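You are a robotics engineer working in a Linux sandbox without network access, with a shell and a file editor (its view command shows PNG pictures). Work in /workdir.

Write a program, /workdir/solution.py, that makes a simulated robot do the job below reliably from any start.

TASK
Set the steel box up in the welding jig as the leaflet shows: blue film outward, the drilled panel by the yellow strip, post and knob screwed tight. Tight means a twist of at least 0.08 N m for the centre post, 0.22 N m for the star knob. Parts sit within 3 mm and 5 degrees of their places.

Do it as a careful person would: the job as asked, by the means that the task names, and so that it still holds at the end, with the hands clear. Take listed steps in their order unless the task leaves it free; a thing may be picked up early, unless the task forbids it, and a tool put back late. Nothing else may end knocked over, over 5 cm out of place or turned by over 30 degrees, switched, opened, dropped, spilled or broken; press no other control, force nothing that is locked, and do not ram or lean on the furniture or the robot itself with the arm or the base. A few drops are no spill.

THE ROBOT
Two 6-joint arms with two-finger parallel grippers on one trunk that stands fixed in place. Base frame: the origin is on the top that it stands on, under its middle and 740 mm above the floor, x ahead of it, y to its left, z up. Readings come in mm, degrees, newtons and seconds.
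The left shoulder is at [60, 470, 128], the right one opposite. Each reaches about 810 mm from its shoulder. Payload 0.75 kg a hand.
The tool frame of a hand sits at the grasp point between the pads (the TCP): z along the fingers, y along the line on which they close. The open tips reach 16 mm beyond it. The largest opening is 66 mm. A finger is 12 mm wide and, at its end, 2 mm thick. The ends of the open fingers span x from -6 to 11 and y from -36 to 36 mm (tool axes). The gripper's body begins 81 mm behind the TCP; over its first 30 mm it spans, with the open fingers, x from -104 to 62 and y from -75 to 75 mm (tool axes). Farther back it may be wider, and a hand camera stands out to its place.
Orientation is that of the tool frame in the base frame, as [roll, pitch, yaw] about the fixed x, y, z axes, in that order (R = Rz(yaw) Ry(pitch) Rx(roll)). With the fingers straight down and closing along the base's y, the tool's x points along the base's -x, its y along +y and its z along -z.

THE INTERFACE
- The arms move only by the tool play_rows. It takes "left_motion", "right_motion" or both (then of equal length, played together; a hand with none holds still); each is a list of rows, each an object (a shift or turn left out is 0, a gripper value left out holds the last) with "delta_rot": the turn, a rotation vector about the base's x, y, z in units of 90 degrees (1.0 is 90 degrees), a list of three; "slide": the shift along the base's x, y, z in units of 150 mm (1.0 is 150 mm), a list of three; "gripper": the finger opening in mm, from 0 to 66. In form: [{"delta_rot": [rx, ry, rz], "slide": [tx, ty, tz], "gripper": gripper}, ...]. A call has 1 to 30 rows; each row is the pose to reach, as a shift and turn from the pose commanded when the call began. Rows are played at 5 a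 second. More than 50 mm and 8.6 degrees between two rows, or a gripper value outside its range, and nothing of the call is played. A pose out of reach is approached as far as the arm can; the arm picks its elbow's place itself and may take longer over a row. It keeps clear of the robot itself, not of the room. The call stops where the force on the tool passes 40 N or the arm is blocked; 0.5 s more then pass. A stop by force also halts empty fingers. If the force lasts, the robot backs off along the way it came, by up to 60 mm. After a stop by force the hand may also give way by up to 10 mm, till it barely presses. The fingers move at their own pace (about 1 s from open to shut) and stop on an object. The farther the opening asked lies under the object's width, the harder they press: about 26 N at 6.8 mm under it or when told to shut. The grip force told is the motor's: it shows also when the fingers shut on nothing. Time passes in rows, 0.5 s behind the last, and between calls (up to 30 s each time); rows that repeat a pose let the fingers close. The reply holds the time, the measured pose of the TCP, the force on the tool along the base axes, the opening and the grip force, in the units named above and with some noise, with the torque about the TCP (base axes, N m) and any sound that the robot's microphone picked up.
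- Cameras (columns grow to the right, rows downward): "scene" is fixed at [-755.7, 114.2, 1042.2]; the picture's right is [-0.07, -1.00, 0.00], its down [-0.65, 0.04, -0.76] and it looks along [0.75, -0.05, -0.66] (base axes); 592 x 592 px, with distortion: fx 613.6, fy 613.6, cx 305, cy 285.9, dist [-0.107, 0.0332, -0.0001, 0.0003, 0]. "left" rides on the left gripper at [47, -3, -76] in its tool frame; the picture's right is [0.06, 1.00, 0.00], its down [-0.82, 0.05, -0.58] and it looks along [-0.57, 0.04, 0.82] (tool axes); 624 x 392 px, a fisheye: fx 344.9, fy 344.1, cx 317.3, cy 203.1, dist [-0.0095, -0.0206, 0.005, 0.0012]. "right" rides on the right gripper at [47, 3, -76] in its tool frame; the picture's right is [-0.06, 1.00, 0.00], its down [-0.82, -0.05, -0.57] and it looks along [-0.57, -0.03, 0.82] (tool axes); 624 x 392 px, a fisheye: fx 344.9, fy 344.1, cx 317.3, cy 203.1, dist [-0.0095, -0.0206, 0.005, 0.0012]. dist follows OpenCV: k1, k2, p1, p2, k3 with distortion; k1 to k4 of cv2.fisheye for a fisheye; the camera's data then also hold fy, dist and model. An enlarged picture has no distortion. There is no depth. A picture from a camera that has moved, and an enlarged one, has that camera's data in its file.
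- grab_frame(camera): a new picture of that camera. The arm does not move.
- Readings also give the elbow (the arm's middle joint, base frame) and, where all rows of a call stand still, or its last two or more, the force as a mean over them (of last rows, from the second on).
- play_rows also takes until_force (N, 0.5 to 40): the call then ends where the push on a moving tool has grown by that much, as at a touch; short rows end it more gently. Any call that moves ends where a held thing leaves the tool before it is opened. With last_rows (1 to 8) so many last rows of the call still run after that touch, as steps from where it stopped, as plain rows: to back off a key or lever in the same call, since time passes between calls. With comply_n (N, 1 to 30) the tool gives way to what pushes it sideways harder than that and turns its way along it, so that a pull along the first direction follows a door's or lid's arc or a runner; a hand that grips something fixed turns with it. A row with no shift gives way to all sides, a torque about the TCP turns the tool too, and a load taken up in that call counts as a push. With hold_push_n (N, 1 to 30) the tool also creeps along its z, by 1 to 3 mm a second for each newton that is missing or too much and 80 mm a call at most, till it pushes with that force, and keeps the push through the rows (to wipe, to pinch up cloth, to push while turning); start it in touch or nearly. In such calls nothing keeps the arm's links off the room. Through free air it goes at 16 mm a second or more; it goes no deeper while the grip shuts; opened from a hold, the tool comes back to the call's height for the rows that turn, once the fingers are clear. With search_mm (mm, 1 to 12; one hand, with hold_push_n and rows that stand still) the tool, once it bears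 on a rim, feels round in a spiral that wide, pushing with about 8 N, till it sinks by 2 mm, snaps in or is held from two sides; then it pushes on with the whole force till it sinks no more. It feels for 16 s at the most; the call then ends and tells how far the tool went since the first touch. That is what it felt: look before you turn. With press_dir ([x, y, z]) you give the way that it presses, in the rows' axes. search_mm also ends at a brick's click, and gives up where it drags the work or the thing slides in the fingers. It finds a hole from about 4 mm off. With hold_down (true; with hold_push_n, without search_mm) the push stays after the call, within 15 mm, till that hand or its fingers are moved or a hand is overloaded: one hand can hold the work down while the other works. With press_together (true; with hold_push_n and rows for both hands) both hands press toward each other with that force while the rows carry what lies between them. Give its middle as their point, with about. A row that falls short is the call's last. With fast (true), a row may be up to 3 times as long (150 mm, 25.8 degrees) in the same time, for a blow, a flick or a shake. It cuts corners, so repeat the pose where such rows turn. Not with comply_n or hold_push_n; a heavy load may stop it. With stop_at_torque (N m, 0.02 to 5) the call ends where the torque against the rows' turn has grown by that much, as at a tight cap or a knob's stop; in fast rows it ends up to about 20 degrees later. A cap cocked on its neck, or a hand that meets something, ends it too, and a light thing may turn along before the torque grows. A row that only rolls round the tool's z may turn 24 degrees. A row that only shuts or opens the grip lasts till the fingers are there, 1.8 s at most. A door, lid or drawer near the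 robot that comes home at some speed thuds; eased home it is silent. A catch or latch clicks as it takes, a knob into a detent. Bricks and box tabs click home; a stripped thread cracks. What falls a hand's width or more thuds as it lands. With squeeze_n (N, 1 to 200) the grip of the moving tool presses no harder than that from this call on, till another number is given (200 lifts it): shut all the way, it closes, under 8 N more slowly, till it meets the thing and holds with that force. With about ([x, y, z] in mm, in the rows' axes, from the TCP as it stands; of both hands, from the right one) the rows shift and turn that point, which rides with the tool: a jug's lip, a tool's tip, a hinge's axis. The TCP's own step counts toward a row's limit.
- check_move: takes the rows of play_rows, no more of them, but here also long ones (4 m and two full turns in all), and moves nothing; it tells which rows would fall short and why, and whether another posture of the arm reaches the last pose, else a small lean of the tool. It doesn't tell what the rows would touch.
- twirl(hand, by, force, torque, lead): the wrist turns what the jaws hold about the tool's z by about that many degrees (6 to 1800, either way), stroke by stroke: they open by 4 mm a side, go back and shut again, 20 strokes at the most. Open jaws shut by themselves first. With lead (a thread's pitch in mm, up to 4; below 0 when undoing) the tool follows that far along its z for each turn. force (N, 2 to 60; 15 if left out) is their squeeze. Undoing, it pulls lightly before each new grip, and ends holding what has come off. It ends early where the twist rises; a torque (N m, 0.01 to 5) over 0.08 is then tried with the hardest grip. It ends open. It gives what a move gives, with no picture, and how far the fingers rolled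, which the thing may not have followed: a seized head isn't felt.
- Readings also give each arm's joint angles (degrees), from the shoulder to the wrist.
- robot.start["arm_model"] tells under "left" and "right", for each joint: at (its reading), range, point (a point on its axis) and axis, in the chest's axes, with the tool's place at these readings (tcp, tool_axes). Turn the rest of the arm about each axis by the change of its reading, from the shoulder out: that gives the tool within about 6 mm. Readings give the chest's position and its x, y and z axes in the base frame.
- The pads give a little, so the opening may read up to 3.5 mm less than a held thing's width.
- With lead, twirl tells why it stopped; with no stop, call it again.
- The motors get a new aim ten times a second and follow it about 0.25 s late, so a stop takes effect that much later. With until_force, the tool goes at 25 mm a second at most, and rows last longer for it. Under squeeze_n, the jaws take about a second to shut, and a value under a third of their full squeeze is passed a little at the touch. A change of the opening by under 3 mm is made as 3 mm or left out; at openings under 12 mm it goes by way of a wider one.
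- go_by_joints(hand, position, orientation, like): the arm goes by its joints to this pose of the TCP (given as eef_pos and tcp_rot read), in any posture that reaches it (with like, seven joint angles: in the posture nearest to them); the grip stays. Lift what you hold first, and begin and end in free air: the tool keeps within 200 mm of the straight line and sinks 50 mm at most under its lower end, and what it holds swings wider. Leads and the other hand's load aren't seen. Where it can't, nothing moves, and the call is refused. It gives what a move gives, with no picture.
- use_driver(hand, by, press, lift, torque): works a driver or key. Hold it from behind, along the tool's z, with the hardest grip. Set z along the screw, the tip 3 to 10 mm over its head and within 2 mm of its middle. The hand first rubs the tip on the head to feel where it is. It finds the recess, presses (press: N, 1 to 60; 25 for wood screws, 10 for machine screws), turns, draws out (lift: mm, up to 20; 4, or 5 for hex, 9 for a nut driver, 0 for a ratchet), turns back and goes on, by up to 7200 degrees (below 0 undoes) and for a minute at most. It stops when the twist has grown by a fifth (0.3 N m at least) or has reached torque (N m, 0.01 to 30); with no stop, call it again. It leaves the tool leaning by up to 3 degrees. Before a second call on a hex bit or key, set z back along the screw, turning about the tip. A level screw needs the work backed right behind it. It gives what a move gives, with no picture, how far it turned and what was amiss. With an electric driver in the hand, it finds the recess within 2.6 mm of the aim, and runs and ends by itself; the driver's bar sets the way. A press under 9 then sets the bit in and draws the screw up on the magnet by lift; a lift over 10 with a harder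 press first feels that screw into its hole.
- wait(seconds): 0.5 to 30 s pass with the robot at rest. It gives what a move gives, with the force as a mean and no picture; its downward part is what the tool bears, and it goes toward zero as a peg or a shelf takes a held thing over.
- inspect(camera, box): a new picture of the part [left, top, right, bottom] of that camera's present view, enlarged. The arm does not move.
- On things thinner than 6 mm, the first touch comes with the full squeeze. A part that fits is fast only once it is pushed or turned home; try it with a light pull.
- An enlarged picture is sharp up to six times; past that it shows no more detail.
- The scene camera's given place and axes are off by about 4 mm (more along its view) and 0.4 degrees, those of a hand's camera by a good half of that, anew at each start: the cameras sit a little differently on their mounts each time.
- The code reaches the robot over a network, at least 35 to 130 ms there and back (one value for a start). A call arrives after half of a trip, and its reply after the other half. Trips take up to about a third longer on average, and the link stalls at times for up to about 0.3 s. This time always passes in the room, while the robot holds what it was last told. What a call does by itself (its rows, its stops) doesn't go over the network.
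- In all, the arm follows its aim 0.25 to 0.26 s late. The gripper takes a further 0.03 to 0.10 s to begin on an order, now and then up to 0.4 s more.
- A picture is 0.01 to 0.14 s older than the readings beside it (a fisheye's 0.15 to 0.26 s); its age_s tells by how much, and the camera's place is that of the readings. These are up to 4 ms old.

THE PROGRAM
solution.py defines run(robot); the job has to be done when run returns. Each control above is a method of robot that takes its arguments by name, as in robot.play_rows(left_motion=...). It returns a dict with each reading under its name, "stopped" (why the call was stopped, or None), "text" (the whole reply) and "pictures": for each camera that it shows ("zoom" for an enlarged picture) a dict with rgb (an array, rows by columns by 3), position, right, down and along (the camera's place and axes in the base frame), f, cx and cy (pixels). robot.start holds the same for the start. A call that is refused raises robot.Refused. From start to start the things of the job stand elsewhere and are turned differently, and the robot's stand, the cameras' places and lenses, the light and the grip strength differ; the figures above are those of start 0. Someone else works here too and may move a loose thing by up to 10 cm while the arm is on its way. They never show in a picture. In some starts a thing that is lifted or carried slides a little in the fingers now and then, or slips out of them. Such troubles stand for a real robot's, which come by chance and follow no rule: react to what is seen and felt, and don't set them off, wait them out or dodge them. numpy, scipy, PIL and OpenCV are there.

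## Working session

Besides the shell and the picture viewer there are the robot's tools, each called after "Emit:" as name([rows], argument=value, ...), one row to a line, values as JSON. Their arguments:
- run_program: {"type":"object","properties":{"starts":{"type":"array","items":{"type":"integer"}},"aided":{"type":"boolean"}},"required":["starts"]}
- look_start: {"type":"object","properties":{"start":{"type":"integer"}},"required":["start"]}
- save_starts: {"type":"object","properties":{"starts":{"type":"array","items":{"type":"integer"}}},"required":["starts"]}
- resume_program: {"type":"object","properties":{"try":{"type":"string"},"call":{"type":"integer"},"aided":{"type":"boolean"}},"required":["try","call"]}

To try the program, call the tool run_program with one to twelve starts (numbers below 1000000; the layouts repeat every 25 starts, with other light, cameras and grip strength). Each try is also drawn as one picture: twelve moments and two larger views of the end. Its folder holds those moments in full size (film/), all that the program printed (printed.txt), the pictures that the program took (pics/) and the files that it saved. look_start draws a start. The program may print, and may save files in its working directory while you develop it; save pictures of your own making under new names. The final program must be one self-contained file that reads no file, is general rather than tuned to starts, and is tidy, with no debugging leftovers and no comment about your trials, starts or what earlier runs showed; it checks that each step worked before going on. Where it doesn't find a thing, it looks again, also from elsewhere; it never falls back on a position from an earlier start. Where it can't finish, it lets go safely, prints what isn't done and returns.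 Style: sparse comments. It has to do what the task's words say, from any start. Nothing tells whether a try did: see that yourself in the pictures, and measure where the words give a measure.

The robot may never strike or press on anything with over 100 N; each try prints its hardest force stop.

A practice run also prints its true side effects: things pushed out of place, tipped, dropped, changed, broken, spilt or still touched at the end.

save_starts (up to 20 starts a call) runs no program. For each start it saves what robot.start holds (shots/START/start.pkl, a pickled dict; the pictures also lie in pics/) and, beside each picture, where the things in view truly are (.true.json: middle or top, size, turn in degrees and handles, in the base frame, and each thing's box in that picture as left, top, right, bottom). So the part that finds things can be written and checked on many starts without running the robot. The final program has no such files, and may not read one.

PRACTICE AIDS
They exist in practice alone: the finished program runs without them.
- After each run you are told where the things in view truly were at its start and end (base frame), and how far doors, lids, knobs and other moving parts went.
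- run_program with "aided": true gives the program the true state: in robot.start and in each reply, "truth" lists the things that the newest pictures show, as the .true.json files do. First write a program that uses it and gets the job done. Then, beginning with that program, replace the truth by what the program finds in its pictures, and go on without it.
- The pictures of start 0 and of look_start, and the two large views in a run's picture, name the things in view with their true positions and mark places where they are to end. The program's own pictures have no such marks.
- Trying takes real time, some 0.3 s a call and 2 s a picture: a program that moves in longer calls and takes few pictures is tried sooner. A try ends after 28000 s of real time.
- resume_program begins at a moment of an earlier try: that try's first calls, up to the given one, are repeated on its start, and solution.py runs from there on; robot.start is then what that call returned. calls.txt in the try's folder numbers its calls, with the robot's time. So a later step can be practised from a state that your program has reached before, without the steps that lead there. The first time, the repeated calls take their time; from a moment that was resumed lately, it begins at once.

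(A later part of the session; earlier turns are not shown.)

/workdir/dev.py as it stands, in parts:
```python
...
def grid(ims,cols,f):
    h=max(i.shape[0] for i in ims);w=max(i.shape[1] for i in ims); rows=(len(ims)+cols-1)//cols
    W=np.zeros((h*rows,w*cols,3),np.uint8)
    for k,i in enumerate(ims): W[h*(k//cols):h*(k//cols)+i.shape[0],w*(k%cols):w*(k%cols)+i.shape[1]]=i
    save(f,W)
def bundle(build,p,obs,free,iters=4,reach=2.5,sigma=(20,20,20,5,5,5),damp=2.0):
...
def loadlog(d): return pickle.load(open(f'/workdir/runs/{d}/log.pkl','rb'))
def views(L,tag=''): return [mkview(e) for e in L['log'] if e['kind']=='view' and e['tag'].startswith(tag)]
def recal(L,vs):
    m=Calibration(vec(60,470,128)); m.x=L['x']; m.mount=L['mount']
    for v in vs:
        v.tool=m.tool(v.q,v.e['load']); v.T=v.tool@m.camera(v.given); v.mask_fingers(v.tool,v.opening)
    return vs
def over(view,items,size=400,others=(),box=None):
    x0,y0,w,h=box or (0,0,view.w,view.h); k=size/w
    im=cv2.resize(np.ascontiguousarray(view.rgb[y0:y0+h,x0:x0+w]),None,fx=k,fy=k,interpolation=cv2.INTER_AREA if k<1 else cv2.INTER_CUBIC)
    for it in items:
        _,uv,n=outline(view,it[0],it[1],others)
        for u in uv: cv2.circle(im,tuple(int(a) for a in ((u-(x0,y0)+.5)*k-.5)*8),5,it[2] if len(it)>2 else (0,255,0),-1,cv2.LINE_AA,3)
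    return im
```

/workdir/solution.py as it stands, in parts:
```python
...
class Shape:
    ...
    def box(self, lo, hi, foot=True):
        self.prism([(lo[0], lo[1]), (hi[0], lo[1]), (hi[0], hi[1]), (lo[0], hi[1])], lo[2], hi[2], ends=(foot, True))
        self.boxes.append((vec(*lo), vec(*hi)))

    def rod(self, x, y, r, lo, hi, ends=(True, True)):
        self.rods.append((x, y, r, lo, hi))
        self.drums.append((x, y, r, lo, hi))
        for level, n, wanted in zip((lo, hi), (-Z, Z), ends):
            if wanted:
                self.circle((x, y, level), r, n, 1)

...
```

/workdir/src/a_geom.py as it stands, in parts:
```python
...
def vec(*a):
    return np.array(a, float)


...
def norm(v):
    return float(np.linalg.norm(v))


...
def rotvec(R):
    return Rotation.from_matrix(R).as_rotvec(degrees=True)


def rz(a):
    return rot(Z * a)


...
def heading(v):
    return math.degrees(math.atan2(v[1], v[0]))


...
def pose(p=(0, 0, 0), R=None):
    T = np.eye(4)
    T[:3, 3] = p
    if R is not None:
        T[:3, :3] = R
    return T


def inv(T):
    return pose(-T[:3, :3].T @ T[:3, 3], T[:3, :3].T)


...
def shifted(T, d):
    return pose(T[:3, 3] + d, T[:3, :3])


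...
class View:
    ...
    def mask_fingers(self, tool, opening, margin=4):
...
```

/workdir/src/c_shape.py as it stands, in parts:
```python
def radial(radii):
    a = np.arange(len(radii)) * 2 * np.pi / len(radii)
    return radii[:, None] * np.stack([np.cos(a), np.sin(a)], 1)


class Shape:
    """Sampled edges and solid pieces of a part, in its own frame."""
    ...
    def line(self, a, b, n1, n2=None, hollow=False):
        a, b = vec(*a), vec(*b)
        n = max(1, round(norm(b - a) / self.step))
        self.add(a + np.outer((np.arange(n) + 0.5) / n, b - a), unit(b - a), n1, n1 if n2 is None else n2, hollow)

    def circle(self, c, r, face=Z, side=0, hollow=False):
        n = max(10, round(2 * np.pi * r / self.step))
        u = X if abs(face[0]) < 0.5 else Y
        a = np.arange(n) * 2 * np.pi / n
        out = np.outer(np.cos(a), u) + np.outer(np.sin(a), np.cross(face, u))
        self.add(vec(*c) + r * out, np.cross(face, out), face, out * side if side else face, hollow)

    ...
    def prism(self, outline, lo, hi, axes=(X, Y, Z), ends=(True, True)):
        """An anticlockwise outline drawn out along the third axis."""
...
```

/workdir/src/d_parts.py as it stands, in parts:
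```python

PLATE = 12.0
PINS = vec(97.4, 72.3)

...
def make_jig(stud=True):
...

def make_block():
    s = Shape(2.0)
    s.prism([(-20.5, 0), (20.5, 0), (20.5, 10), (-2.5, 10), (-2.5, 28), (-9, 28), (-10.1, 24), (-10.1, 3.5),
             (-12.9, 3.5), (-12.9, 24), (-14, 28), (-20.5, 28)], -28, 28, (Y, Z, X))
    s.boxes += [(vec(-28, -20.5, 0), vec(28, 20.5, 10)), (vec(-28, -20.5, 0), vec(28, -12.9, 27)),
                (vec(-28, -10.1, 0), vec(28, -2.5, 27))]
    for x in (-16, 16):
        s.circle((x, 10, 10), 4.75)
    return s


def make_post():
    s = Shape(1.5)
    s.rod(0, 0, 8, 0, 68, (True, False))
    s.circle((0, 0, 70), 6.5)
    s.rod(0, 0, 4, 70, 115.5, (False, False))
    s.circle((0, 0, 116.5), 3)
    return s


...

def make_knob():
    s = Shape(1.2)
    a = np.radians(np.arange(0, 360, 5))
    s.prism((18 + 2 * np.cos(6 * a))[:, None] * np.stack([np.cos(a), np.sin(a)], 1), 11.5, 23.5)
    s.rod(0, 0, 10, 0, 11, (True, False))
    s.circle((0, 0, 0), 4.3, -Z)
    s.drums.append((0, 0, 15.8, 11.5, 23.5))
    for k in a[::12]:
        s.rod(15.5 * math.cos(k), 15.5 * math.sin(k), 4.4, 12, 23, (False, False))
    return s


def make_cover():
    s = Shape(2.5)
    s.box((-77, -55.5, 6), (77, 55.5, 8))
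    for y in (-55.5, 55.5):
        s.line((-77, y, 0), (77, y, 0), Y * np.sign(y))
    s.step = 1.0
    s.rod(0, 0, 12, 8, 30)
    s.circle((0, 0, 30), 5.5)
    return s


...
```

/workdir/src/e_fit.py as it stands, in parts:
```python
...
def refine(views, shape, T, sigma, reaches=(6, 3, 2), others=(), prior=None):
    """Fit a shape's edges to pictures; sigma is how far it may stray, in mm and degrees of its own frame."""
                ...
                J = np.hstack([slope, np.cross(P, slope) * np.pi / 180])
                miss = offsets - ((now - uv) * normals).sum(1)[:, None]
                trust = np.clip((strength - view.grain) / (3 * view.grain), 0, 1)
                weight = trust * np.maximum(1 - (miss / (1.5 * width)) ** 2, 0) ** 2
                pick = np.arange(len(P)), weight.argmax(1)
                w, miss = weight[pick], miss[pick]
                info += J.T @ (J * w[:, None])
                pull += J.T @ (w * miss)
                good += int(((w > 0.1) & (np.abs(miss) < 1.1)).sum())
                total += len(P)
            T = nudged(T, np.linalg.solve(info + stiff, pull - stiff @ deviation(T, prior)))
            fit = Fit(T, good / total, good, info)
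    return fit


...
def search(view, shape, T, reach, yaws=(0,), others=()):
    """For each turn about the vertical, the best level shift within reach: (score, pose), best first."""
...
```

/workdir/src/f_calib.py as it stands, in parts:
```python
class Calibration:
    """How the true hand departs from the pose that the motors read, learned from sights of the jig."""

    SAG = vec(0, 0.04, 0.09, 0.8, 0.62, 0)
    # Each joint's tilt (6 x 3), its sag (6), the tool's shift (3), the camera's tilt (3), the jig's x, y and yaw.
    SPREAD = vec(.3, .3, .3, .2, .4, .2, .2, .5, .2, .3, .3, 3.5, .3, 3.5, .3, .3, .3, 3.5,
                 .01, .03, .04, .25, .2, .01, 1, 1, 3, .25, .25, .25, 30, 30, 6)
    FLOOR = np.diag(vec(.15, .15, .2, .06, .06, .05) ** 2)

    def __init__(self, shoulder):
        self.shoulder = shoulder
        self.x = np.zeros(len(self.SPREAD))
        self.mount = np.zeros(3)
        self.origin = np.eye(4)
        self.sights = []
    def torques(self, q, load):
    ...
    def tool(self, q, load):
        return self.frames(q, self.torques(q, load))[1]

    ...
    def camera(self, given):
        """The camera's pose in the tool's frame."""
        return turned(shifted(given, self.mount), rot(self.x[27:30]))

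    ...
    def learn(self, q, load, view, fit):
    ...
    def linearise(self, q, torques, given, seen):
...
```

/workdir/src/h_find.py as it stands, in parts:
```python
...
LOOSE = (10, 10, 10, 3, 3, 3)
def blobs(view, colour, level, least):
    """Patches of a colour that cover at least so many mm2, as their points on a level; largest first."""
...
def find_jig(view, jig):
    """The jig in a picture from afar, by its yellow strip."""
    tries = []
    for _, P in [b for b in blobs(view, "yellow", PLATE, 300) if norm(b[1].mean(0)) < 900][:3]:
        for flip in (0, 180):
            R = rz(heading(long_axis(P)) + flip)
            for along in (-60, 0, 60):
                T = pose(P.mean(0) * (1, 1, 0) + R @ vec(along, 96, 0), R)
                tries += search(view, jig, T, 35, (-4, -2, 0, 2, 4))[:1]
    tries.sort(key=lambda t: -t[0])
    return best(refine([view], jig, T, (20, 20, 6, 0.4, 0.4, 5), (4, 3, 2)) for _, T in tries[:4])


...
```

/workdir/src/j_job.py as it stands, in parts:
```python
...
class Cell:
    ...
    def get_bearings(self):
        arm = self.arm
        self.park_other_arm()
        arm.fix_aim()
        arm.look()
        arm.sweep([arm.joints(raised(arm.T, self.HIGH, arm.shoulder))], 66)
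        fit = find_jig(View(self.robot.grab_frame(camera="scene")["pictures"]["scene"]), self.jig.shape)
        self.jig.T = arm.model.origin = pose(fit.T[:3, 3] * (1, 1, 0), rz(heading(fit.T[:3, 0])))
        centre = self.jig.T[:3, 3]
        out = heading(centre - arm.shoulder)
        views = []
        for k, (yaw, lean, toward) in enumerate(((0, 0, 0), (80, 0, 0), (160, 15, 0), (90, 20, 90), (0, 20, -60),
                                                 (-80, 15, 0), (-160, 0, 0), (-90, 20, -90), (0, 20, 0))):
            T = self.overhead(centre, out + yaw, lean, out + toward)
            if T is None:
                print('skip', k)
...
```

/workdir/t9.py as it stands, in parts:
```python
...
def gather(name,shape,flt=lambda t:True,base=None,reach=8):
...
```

View /tmp/a.png

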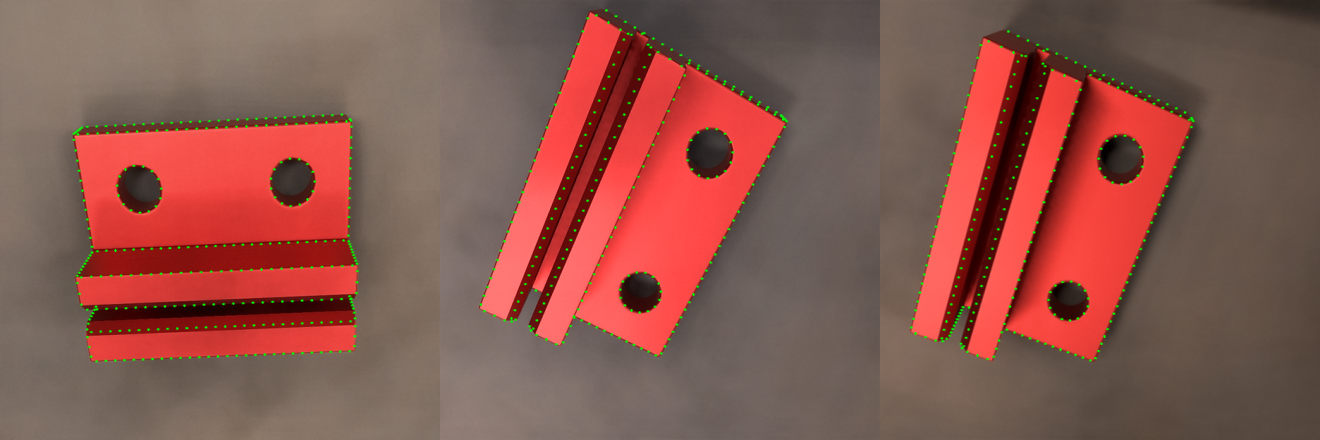

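```bash
cd /workdir && python3 - <<'E'
s=open('src/d_parts.py').read()
a=s.index('def make_block'); b=s.index('def make_post')
s=s[:a]+'''def make_block():
    s = Shape(2.0)
    s.prism([(-20.5, 0), (20.5, 0), (20.5, 10), (-2.55, 10), (-2.55, 28), (-9.2, 28), (-10.25, 24.5), (-10.25, 5.5),
             (-12.85, 5.5), (-12.85, 24.5), (-13.95, 28), (-20.5, 28)], -28, 28, (Y, Z, X))
    s.boxes += [(vec(-28, y0, 0), vec(28, y1, z)) for y0, y1, z in (
        (-20.5, 20.5, 5.5), (-10.2, 20.5, 10), (-20.5, -13.9, 28), (-9.2, -2.55, 28), (-15, -12.9, 24), (-10.2, -8, 24))]
    for x in (-16, 16):
        s.circle((x, 9.65, 10), 4.62)
        s.circle((x, 9.65, 0), 4.62, -Z)
    return s


'''+s[b:]
a=s.index('def make_knob'); b=s.index('def make_cover')
s=s[:a]+'''def make_knob():
    s = Shape(1.2)
    radii = 18.1 + 1.9 * np.cos(np.radians(np.arange(0, 360, 4)) * 6)
    s.prism(radial(radii - 0.3), 11.5, 23.7)
    s.walls.append((radial(radii), 12.3, 23))
    s.rod(0, 0, 9.55, 0, 11.2, (True, False))
    s.circle((0, 0, 0), 5.8, -Z)
    s.drums += [(0, 0, 15.8, 11.5, 23.7)] + [(x, y, 4.3, 11.5, 23.7) for x, y in radial(np.full(6, 15.3))]
    return s


'''+s[b:]
open('src/d_parts.py','w').write(s)
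E
cat > t11.py <<'E'
from dev import *
jig=make_jig(); blk=make_block()
for d in ('020_start0','020_start1','020_start16','010_start10'):
    L=loadlog(d); vs=recal(L,[v for v in views(L) if v.h!=v.w][1:]); S=[]; B=[]
    for v in vs:
        if not v.tag.startswith('close'):
            f=refine([v],jig,L['jig'],LOOSE,(6,4,3,2))
            if f.share>.68 and f.count>150: S.append((v,f))
        elif 'block' in v.tag:
            xy=vec(*map(float,v.tag.split()[-2:])); t=min(L['truth'],key=lambda t:norm(t['centre'][:2]-xy)); T=pose((*t['centre'][:2],0),rz(t['yaw']+180))
            f=refine([v],blk,search(v,blk,T,14)[0][1],(9,9,9,2,2,5),(8,5,3,2)); B.append((v,inv(v.T)@f.T,T))
    print(d,len(S),'mount',L['mount'])
    for z in (0,4):
        m=Calibration(vec(60,470,128)); m.mount=L['mount']; m.origin=shifted(L['jig'],Z*z)
        for v,f in S: m.learn(v.q,0,v,f)
        res=np.array([m.linearise(*s[:4])[0] for s in m.sights]); print(' z',z,'rms',np.sqrt((res**2).mean(0)),'prior',round(norm(m.x/m.SPREAD)**2,1),'q0',m.x[:3],'tool',m.x[24:27],'jig',m.jig()[:3,3])
        for v,C,T in B:
            E=m.tool(v.q,0)@m.camera(v.given)@C; print('    ',T[:2,3],(E-T)[:3,3]@rz(heading(T[:3,3]-m.shoulder)),rotvec(E[:3,:3]@T[:3,:3].T))
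E
python3 t11.py
```

```text
020_start0 12 mount [ 1.57  4.95 -2.89]
 z 0 rms [0.29 0.32 0.65 0.14 0.13 0.03] prior 11.6 q0 [ 0.1   0.39 -0.  ] tool [0.9 0.2 2.2] jig [311.89 250.67   0.  ]
     [214.  63.] [-0.58 -2.37 -4.18] [ 0.04 -0.05  0.29]
     [344.  56.] [-1.62 -1.5  -4.14] [0.49 0.32 0.18]
     [422. 146.] [-0.74 -1.22 -4.82] [-1.12 -0.51  0.42]
 z 4 rms [0.31 0.29 0.59 0.14 0.12 0.02] prior 20.6 q0 [ 0.12  0.43 -0.  ] tool [0.92 0.21 0.37] jig [311.61 250.9    4.  ]
     [214.  63.] [ 0.3  -2.25 -0.26] [ 0.   -0.07  0.28]
     [344.  56.] [-1.07 -1.3  -0.19] [0.47 0.29 0.19]
     [422. 146.] [-0.1  -1.03 -0.92] [-1.12 -0.55  0.42]
020_start1 11 mount [ 1.6  -2.12 -0.08]
 z 0 rms [0.21 0.23 0.69 0.13 0.16 0.05] prior 11.1 q0 [ 0.08 -0.17 -0.  ] tool [0.73 1.36 1.88] jig [307.97 320.95   0.  ]
     [187. 156.] [-3.22 -7.92 -4.14] [ 0.15 -0.12 -0.38]
     [357. 157.] [-4.17 -6.6  -5.28] [-0.46 -1.37  0.07]
     [457. 232.] [-5.71 -4.99 -4.49] [ 0.29 -0.3   0.04]
 z 4 rms [0.18 0.21 0.65 0.12 0.16 0.05] prior 19.1 q0 [ 0.09 -0.15  0.  ] tool [0.89 1.36 0.54] jig [307.56 320.97   4.  ]
     [187. 156.] [-1.85 -8.02 -0.33] [ 0.09 -0.14 -0.37]
     [357. 157.] [-3.09 -6.71 -1.33] [-0.51 -1.41  0.07]
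     [457. 232.] [-4.79 -5.11 -0.5 ] [ 0.26 -0.35  0.04]
020_start16 9 mount [-2.86  0.45  0.5 ]
 z 0 rms [0.12 0.11 0.42 0.27 0.12 0.03] prior 7.4 q0 [-0.07 -0.37  0.  ] tool [0.54 0.26 1.33] jig [274.92 277.69   0.  ]
     [241.  81.] [  3.   -11.18  -4.58] [-0.46  0.35 -1.12]
     [396. 188.] [  2.08 -11.34  -4.91] [ 0.14 -0.18 -1.21]
 z 4 rms [0.17 0.12 0.45 0.28 0.13 0.03] prior 12.6 q0 [-0.07 -0.4   0.  ] tool [ 0.63  0.21 -0.06] jig [274.26 277.86   4.  ]
     [241.  81.] [  3.9  -11.43  -0.68] [-0.48  0.34 -1.15]
     [396. 188.] [  2.96 -11.61  -0.92] [ 0.11 -0.2  -1.23]
010_start10 13 mount [-0.04 -1.03 -1.36]
 z 0 rms [0.28 0.5  0.94 0.26 0.2  0.04] prior 15.4 q0 [-0.22  0.54 -0.  ] tool [0.66 1.09 3.31] jig [320.58 245.6    0.  ]
     [201.   1.] [ 3.42  1.77 -3.26] [-1.59  1.04 -0.47]
     [272.  41.] [ 6.46  0.15 -4.69] [-1.98  0.35 -0.52]
 z 4 rms [0.31 0.43 0.9  0.27 0.19 0.04] prior 19.0 q0 [-0.21  0.58 -0.  ] tool [0.65 1.06 1.35] jig [320.34 245.86   4.  ]
     [201.   1.] [3.98 1.96 0.66] [-1.62  1.04 -0.46]
     [272.  41.] [ 7.08  0.29 -0.8 ] [-1.99  0.32 -0.51]
```

```bash
cd /workdir && cat > t11.py <<'E'
from dev import *
jig=make_jig(); blk=make_block(); R=[]
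for d in ('020_start0','020_start1','020_start16','010_start10'):
    L=loadlog(d); vs=recal(L,[v for v in views(L) if v.h!=v.w][1:]); S=[]; B=[]
    for v in vs:
        f=refine([v],jig,L['jig'],LOOSE,(6,4,3,2))
        if f.share>.68 and f.count>150: S.append((v,f))
        if 'block' in v.tag:
            xy=vec(*map(float,v.tag.split()[-2:])); t=min(L['truth'],key=lambda t:norm(t['centre'][:2]-xy)); T=pose((*t['centre'][:2],0),rz(t['yaw']+180))
            f=refine([v],blk,search(v,blk,T,14)[0][1],(9,9,9,2,2,5),(8,5,3,2)); B.append((v,inv(v.T)@f.T,T))
    R.append((L,S,B))
for z in (3,4,5):
  Calibration.SAG=vec(0, 0.04, 0.09, 0.8, 0.62, 0)
  for it in range(3):
    xs=[];out=[];cost=0
    for L,S,B in R:
        m=Calibration(vec(60,470,128)); m.SPREAD=m.SPREAD.copy(); m.SPREAD[18:24]*=3; m.mount=L['mount']; m.origin=shifted(L['jig'],Z*z)
        m.sights=[(v.q,m.torques(v.q,0),v.given,inv(v.T)@f.T,np.linalg.inv(2*np.linalg.inv(f.info+1e-4*np.eye(6))+m.FLOOR)) for v,f in S[1:]]
        m.learn(S[0][0].q,0,*S[0]); m.learn(S[0][0].q,0,*S[0]); xs.append(m.x.copy())
        cost+=norm(m.x/m.SPREAD)**2+sum((lambda r:r@s[4]@r)(m.linearise(*s[:4])[0]) for s in m.sights)
        out+=[(m.tool(v.q,0)@m.camera(v.given)@C)[2,3] for v,C,T in B]
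    Calibration.SAG=Calibration.SAG+np.mean(xs,0)[18:24]
  print(z,'n',[len(r[1]) for r in R],'cost',round(cost),'sag',Calibration.SAG.round(3),'block z',np.mean(out).round(2),np.std(out).round(2)); print(np.mean(xs,0)); print(np.std(xs,0))
E
python3 t11.py
```

```text
3 n [17, 16, 11, 22] cost 458 sag [ 0.   -0.01  0.03  0.04  0.04 -0.  ] block z -1.73 0.91
[-0.1   0.15 -0.    0.    0.11 -0.   -0.02 -0.19 -0.02 -0.11  0.03 -1.14  0.09  0.15 -0.01  0.06 -0.    0.06  0.   -0.   -0.01 -0.01 -0.   -0.    1.05  0.6   0.18  0.02 -0.22 -0.04  0.44  0.59  0.14]
[0.14 0.36 0.   0.06 0.23 0.   0.12 0.22 0.09 0.08 0.15 1.48 0.07 1.23 0.01 0.21 0.01 1.45 0.   0.02 0.05 0.24 0.19 0.   0.26 0.64 0.82 0.21 0.03 0.04 0.48 0.87 0.14]
4 n [17, 16, 11, 22] cost 467 sag [ 0.   -0.01  0.03 -0.15 -0.14 -0.  ] block z -0.7 0.93
[-0.09  0.16 -0.    0.    0.08 -0.   -0.03 -0.18 -0.02 -0.12  0.08 -1.15  0.09  0.12 -0.01  0.06 -0.    0.06  0.   -0.   -0.01 -0.01 -0.   -0.    1.06  0.61 -0.7   0.02 -0.2  -0.04  0.43  0.65  0.14]
[0.14 0.35 0.   0.07 0.22 0.   0.12 0.22 0.09 0.08 0.14 1.49 0.07 1.24 0.01 0.21 0.01 1.45 0.   0.02 0.05 0.24 0.18 0.   0.25 0.64 0.83 0.21 0.03 0.04 0.49 0.9  0.15]
5 n [17, 16, 11, 22] cost 481 sag [ 0.   -0.01  0.02 -0.33 -0.32 -0.  ] block z 0.34 0.94
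[-0.07  0.18 -0.    0.    0.05 -0.   -0.03 -0.17 -0.02 -0.13  0.14 -1.15  0.09  0.08 -0.01  0.05 -0.    0.06  0.   -0.   -0.01 -0.01 -0.   -0.    1.06  0.63 -1.58  0.02 -0.18 -0.04  0.42  0.7   0.15]
[0.14 0.35 0.   0.07 0.21 0.   0.12 0.23 0.09 0.09 0.13 1.49 0.07 1.25 0.01 0.21 0.01 1.45 0.   0.03 0.05 0.24 0.18 0.   0.24 0.63 0.84 0.21 0.03 0.03 0.5  0.92 0.15]
```

```bash
cd /workdir && python3 - <<'E'
def sub(f,a,b):
    s=open(f).read(); assert a in s,(f,a); open(f,'w').write(s.replace(a,b))
sub('src/f_calib.py','SAG = vec(0, 0.04, 0.09, 0.8, 0.62, 0)','SAG = vec(0, 0, 0.03, 0, 0, 0)')
sub('src/f_calib.py','.01, .03, .04, .25, .2, .01, 1, 1, 3,','.01, .03, .05, .35, .35, .01, 1.3, 1, 1.5,')
sub('src/f_calib.py','SPREAD = vec(.3, .3, .3, .2, .4, .2, .2, .5, .2,','SPREAD = vec(.3, .4, .3, .2, .4, .2, .2, .5, .2,')
sub('src/d_parts.py','PLATE = 12.0\n','FEET, PLATE = 4.2, 12.0\n')
sub('src/j_job.py','pose(fit.T[:3, 3] * (1, 1, 0), rz(heading(fit.T[:3, 0])))','pose((*fit.T[:2, 3], FEET), rz(heading(fit.T[:3, 0])))')
sub('src/h_find.py','T = pose(P.mean(0) * (1, 1, 0) + R @ vec(along, 96, 0), R)','T = pose(P.mean(0) + R @ vec(along, 96, -PLATE), R)')
sub('src/h_find.py','blobs(view, "yellow", PLATE, 300)','blobs(view, "yellow", FEET + PLATE, 300)')
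sub('src/e_fit.py','''                good += int(((w > 0.1) & (np.abs(miss) < 1.1)).sum())''','''                near = max(1.1, 0.3 * view.f[0] / norm(T[:3, 3] - view.T[:3, 3]))
                good += int(((w > 0.1) & (np.abs(miss) < near)).sum())''')
s=open('dev.py').read()
s+='''
def recal(L,vs):
    if 'newx' not in L:
        m=Calibration(vec(60,470,128)); m.mount=L['mount']; m.origin=shifted(L['jig'],Z*(FEET-L['jig'][2,3])); m.x=L['x'].copy(); m.x[30:]=0
        if L['jig'][2,3]<1:
            jig=make_jig()
            for v in views(L,'calib')[3:]+views(L,'survey'):
                f=refine([v],jig,L['jig'],LOOSE,(8,6,4,3,2))
                if f.share>.68 and f.count>150: m.learn(v.q,0,v,f)
        L['newx']=m
    m=L['newx']
    for v in vs:
        v.tool=m.tool(v.q,v.e['load']); v.T=v.tool@m.camera(v.given); v.mask_fingers(v.tool,v.opening)
    return vs
'''
open('dev.py','w').write(s)
E
cat > t10.py <<'E'
from t9 import *
import t9
ims=[]
def keep(obs,sh,idx):
    for i in idx:
        if i<len(obs): ims.append(over(obs[i][0],[(sh,obs[i][1])],400))
def disc(R,H):
    def mk(p):
        s=Shape(1.2); s.rod(0,0,R,p['c'],p['h']-p['c']); s.circle((0,0,p['h']),p['ri']); s.circle((0,0,p['h']-p['d']),p['rb']); return s
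    return mk
flat=lambda t:t['tilt']==0
for name,R,p in (('purge ring',21,dict(c=0,h=14,ri=10,rb=9,d=1.2)),('thrust washer',15,dict(c=0,h=10,ri=6,rb=4.5,d=1.5))):
    mk=disc(R,0); obs=gather(name,mk(p),flat,reach=16); p=bundle(mk,p,obs,['h','ri','rb','d'],5,reach=6,sigma=(9,9,3,.5,.5,5),damp=.5); keep(obs,mk(p),(0,1,3,4))
def cover(p):
    s=Shape(2.5); s.box((-77,-55.5,p['z']-2),(77,55.5,p['z']))
    for y in (-55.5,55.5): s.line((-77,y,0),(77,y,0),Y*np.sign(y))
    s.step=1; s.rod(0,0,p['r'],p['z'],p['h']); s.circle((0,0,p['h']),p['ri']); return s
p=dict(z=8,r=12,h=30,ri=5.5); obs=gather('top cover',cover(p),reach=16); p=bundle(cover,p,obs,list(p),5,reach=5,sigma=(9,9,3,.5,.5,5),damp=.5); keep(obs,cover(p),(0,1,2))
grid(ims,4,'/tmp/a.png')
E
python3 t10.py
```

```text
020_start1 purge ring 0.52 121 [-4.4  3.  -1.7 -0.1 -0.1  1.2] 0
020_start1 purge ring 0.44 102 [-5.7  3.9  0.4 -0.3  0.6 -0.7] 0
020_start1 purge ring 0.68 158 [-5.1  4.5 -0.   0.8 -1.2 -0.1] 0
010_start10 purge ring 0.68 158 [  5.7 -11.7   1.   -0.2   1.   -1.3] 0
0 0.629 {'h': 14.01, 'ri': 10.12, 'rb': 9.0, 'd': 1.2}
1 0.623 {'h': 14.03, 'ri': 10.22, 'rb': 9.0, 'd': 1.2}
2 0.629 {'h': 14.02, 'ri': 10.31, 'rb': 9.0, 'd': 1.2}
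3 0.651 {'h': 13.99, 'ri': 10.38, 'rb': 9.0, 'd': 1.2}
4 0.668 {'h': 13.96, 'ri': 10.42, 'rb': 9.0, 'd': 1.2}
020_start0 thrust washer 0.71 115 [ 2.6 -4.3  1.3 -0.1 -0.5 -0.2] 0
020_start1 thrust washer 0.6 97 [ 2.4  2.  -1.2 -0.3  0.   0.1] 0
020_start1 thrust washer 0.63 102 [ 2.7  3.4  0.9  0.5 -0.2 -0.1] 0
020_start1 thrust washer 0.64 102 [ 2.8  4.   1.8  1.1 -0.8  0.3] 0
010_start10 thrust washer 0.64 99 [ -2.1 -11.7   0.5  -0.9  -0.4   2.6] 0
010_start10 thrust washer 0.74 86 [ -3.1 -10.8   1.1   0.   -0.3   0. ] 0
0 0.708 {'h': 9.93, 'ri': 5.88, 'rb': 4.5, 'd': 1.5}
1 0.739 {'h': 9.86, 'ri': 5.85, 'rb': 4.5, 'd': 1.5}
2 0.741 {'h': 9.84, 'ri': 5.84, 'rb': 4.5, 'd': 1.5}
3 0.755 {'h': 9.82, 'ri': 5.84, 'rb': 4.5, 'd': 1.5}
4 0.753 {'h': 9.8, 'ri': 5.84, 'rb': 4.5, 'd': 1.5}
020_start1 top cover 0.93 316 [5.3 6.1 2.1 0.1 0.3 0.1] 0
020_start1 top cover 0.92 334 [6.2 6.2 2.5 0.2 0.1 0.3] 0
020_start1 top cover 0.79 290 [ 3.   7.5 -1.   0.2  1.7  0.5] 0
0 0.882 {'z': 8.29, 'r': 11.98, 'h': 29.66, 'ri': 5.88}
1 0.905 {'z': 8.39, 'r': 11.96, 'h': 29.56, 'ri': 6.03}
2 0.927 {'z': 8.41, 'r': 11.97, 'h': 29.56, 'ri': 6.07}
3 0.928 {'z': 8.41, 'r': 11.97, 'h': 29.59, 'ri': 6.09}
4 0.925 {'z': 8.44, 'r': 11.97, 'h': 29.56, 'ri': 6.1}
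```

View /tmp/a.png

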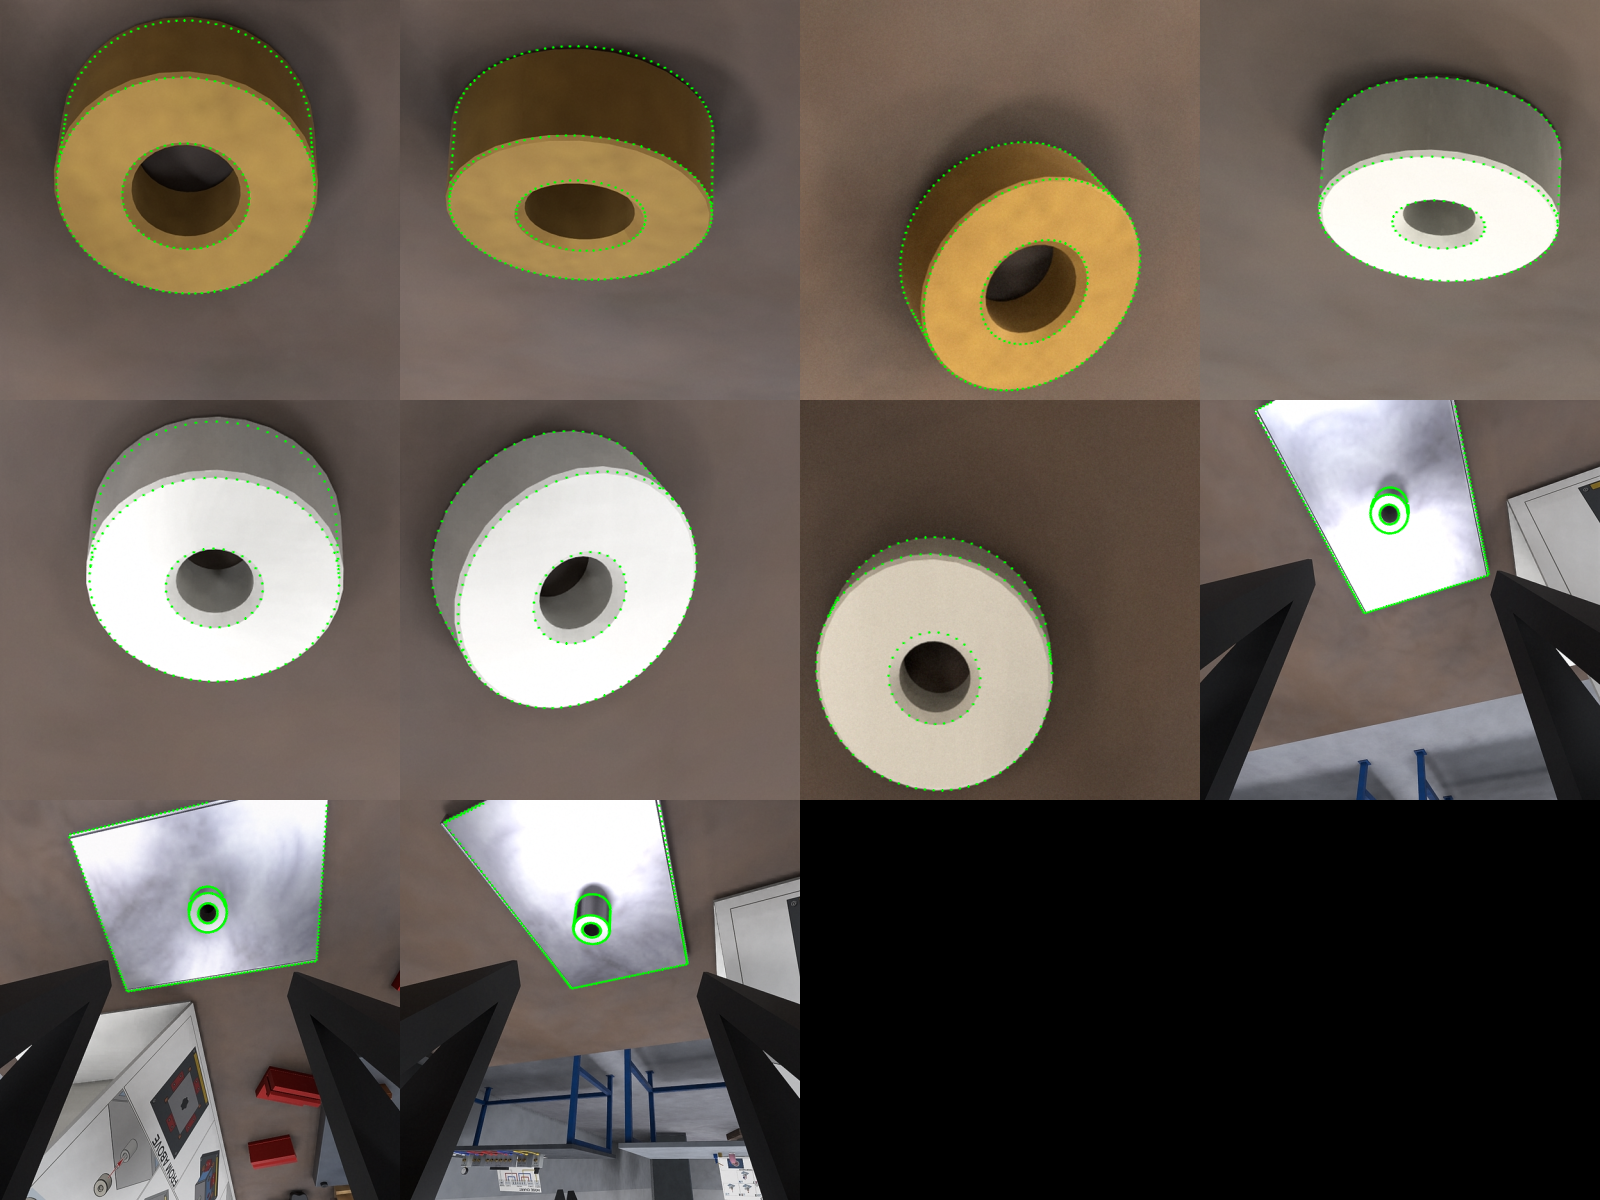

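```bash
cd /workdir && ls && wc -l src/*.py
```

```text
build.py
calfit.py
dev.py
e1.py
exp1.py
exp2.py
exp3.py
exp4.py
exp_lib.py
explore_lib.py
jigfit.py
jigobs2.pkl
mont.py
pics
runs
shots
solution.py
src
start0
t1.py
t10.py
t11.py
t2.py
t3.py
t4.py
t5.py
t6.py
t7.py
t8.py
t9.py
tab.py
  181 src/a_geom.py
   49 src/b_kin.py
  103 src/c_shape.py
  110 src/d_parts.py
  139 src/e_fit.py
   86 src/f_calib.py
  185 src/g_arm.py
   87 src/h_find.py
  139 src/i_world.py
  111 src/j_job.py
   25 src/z_dev.py
 1215 total
```

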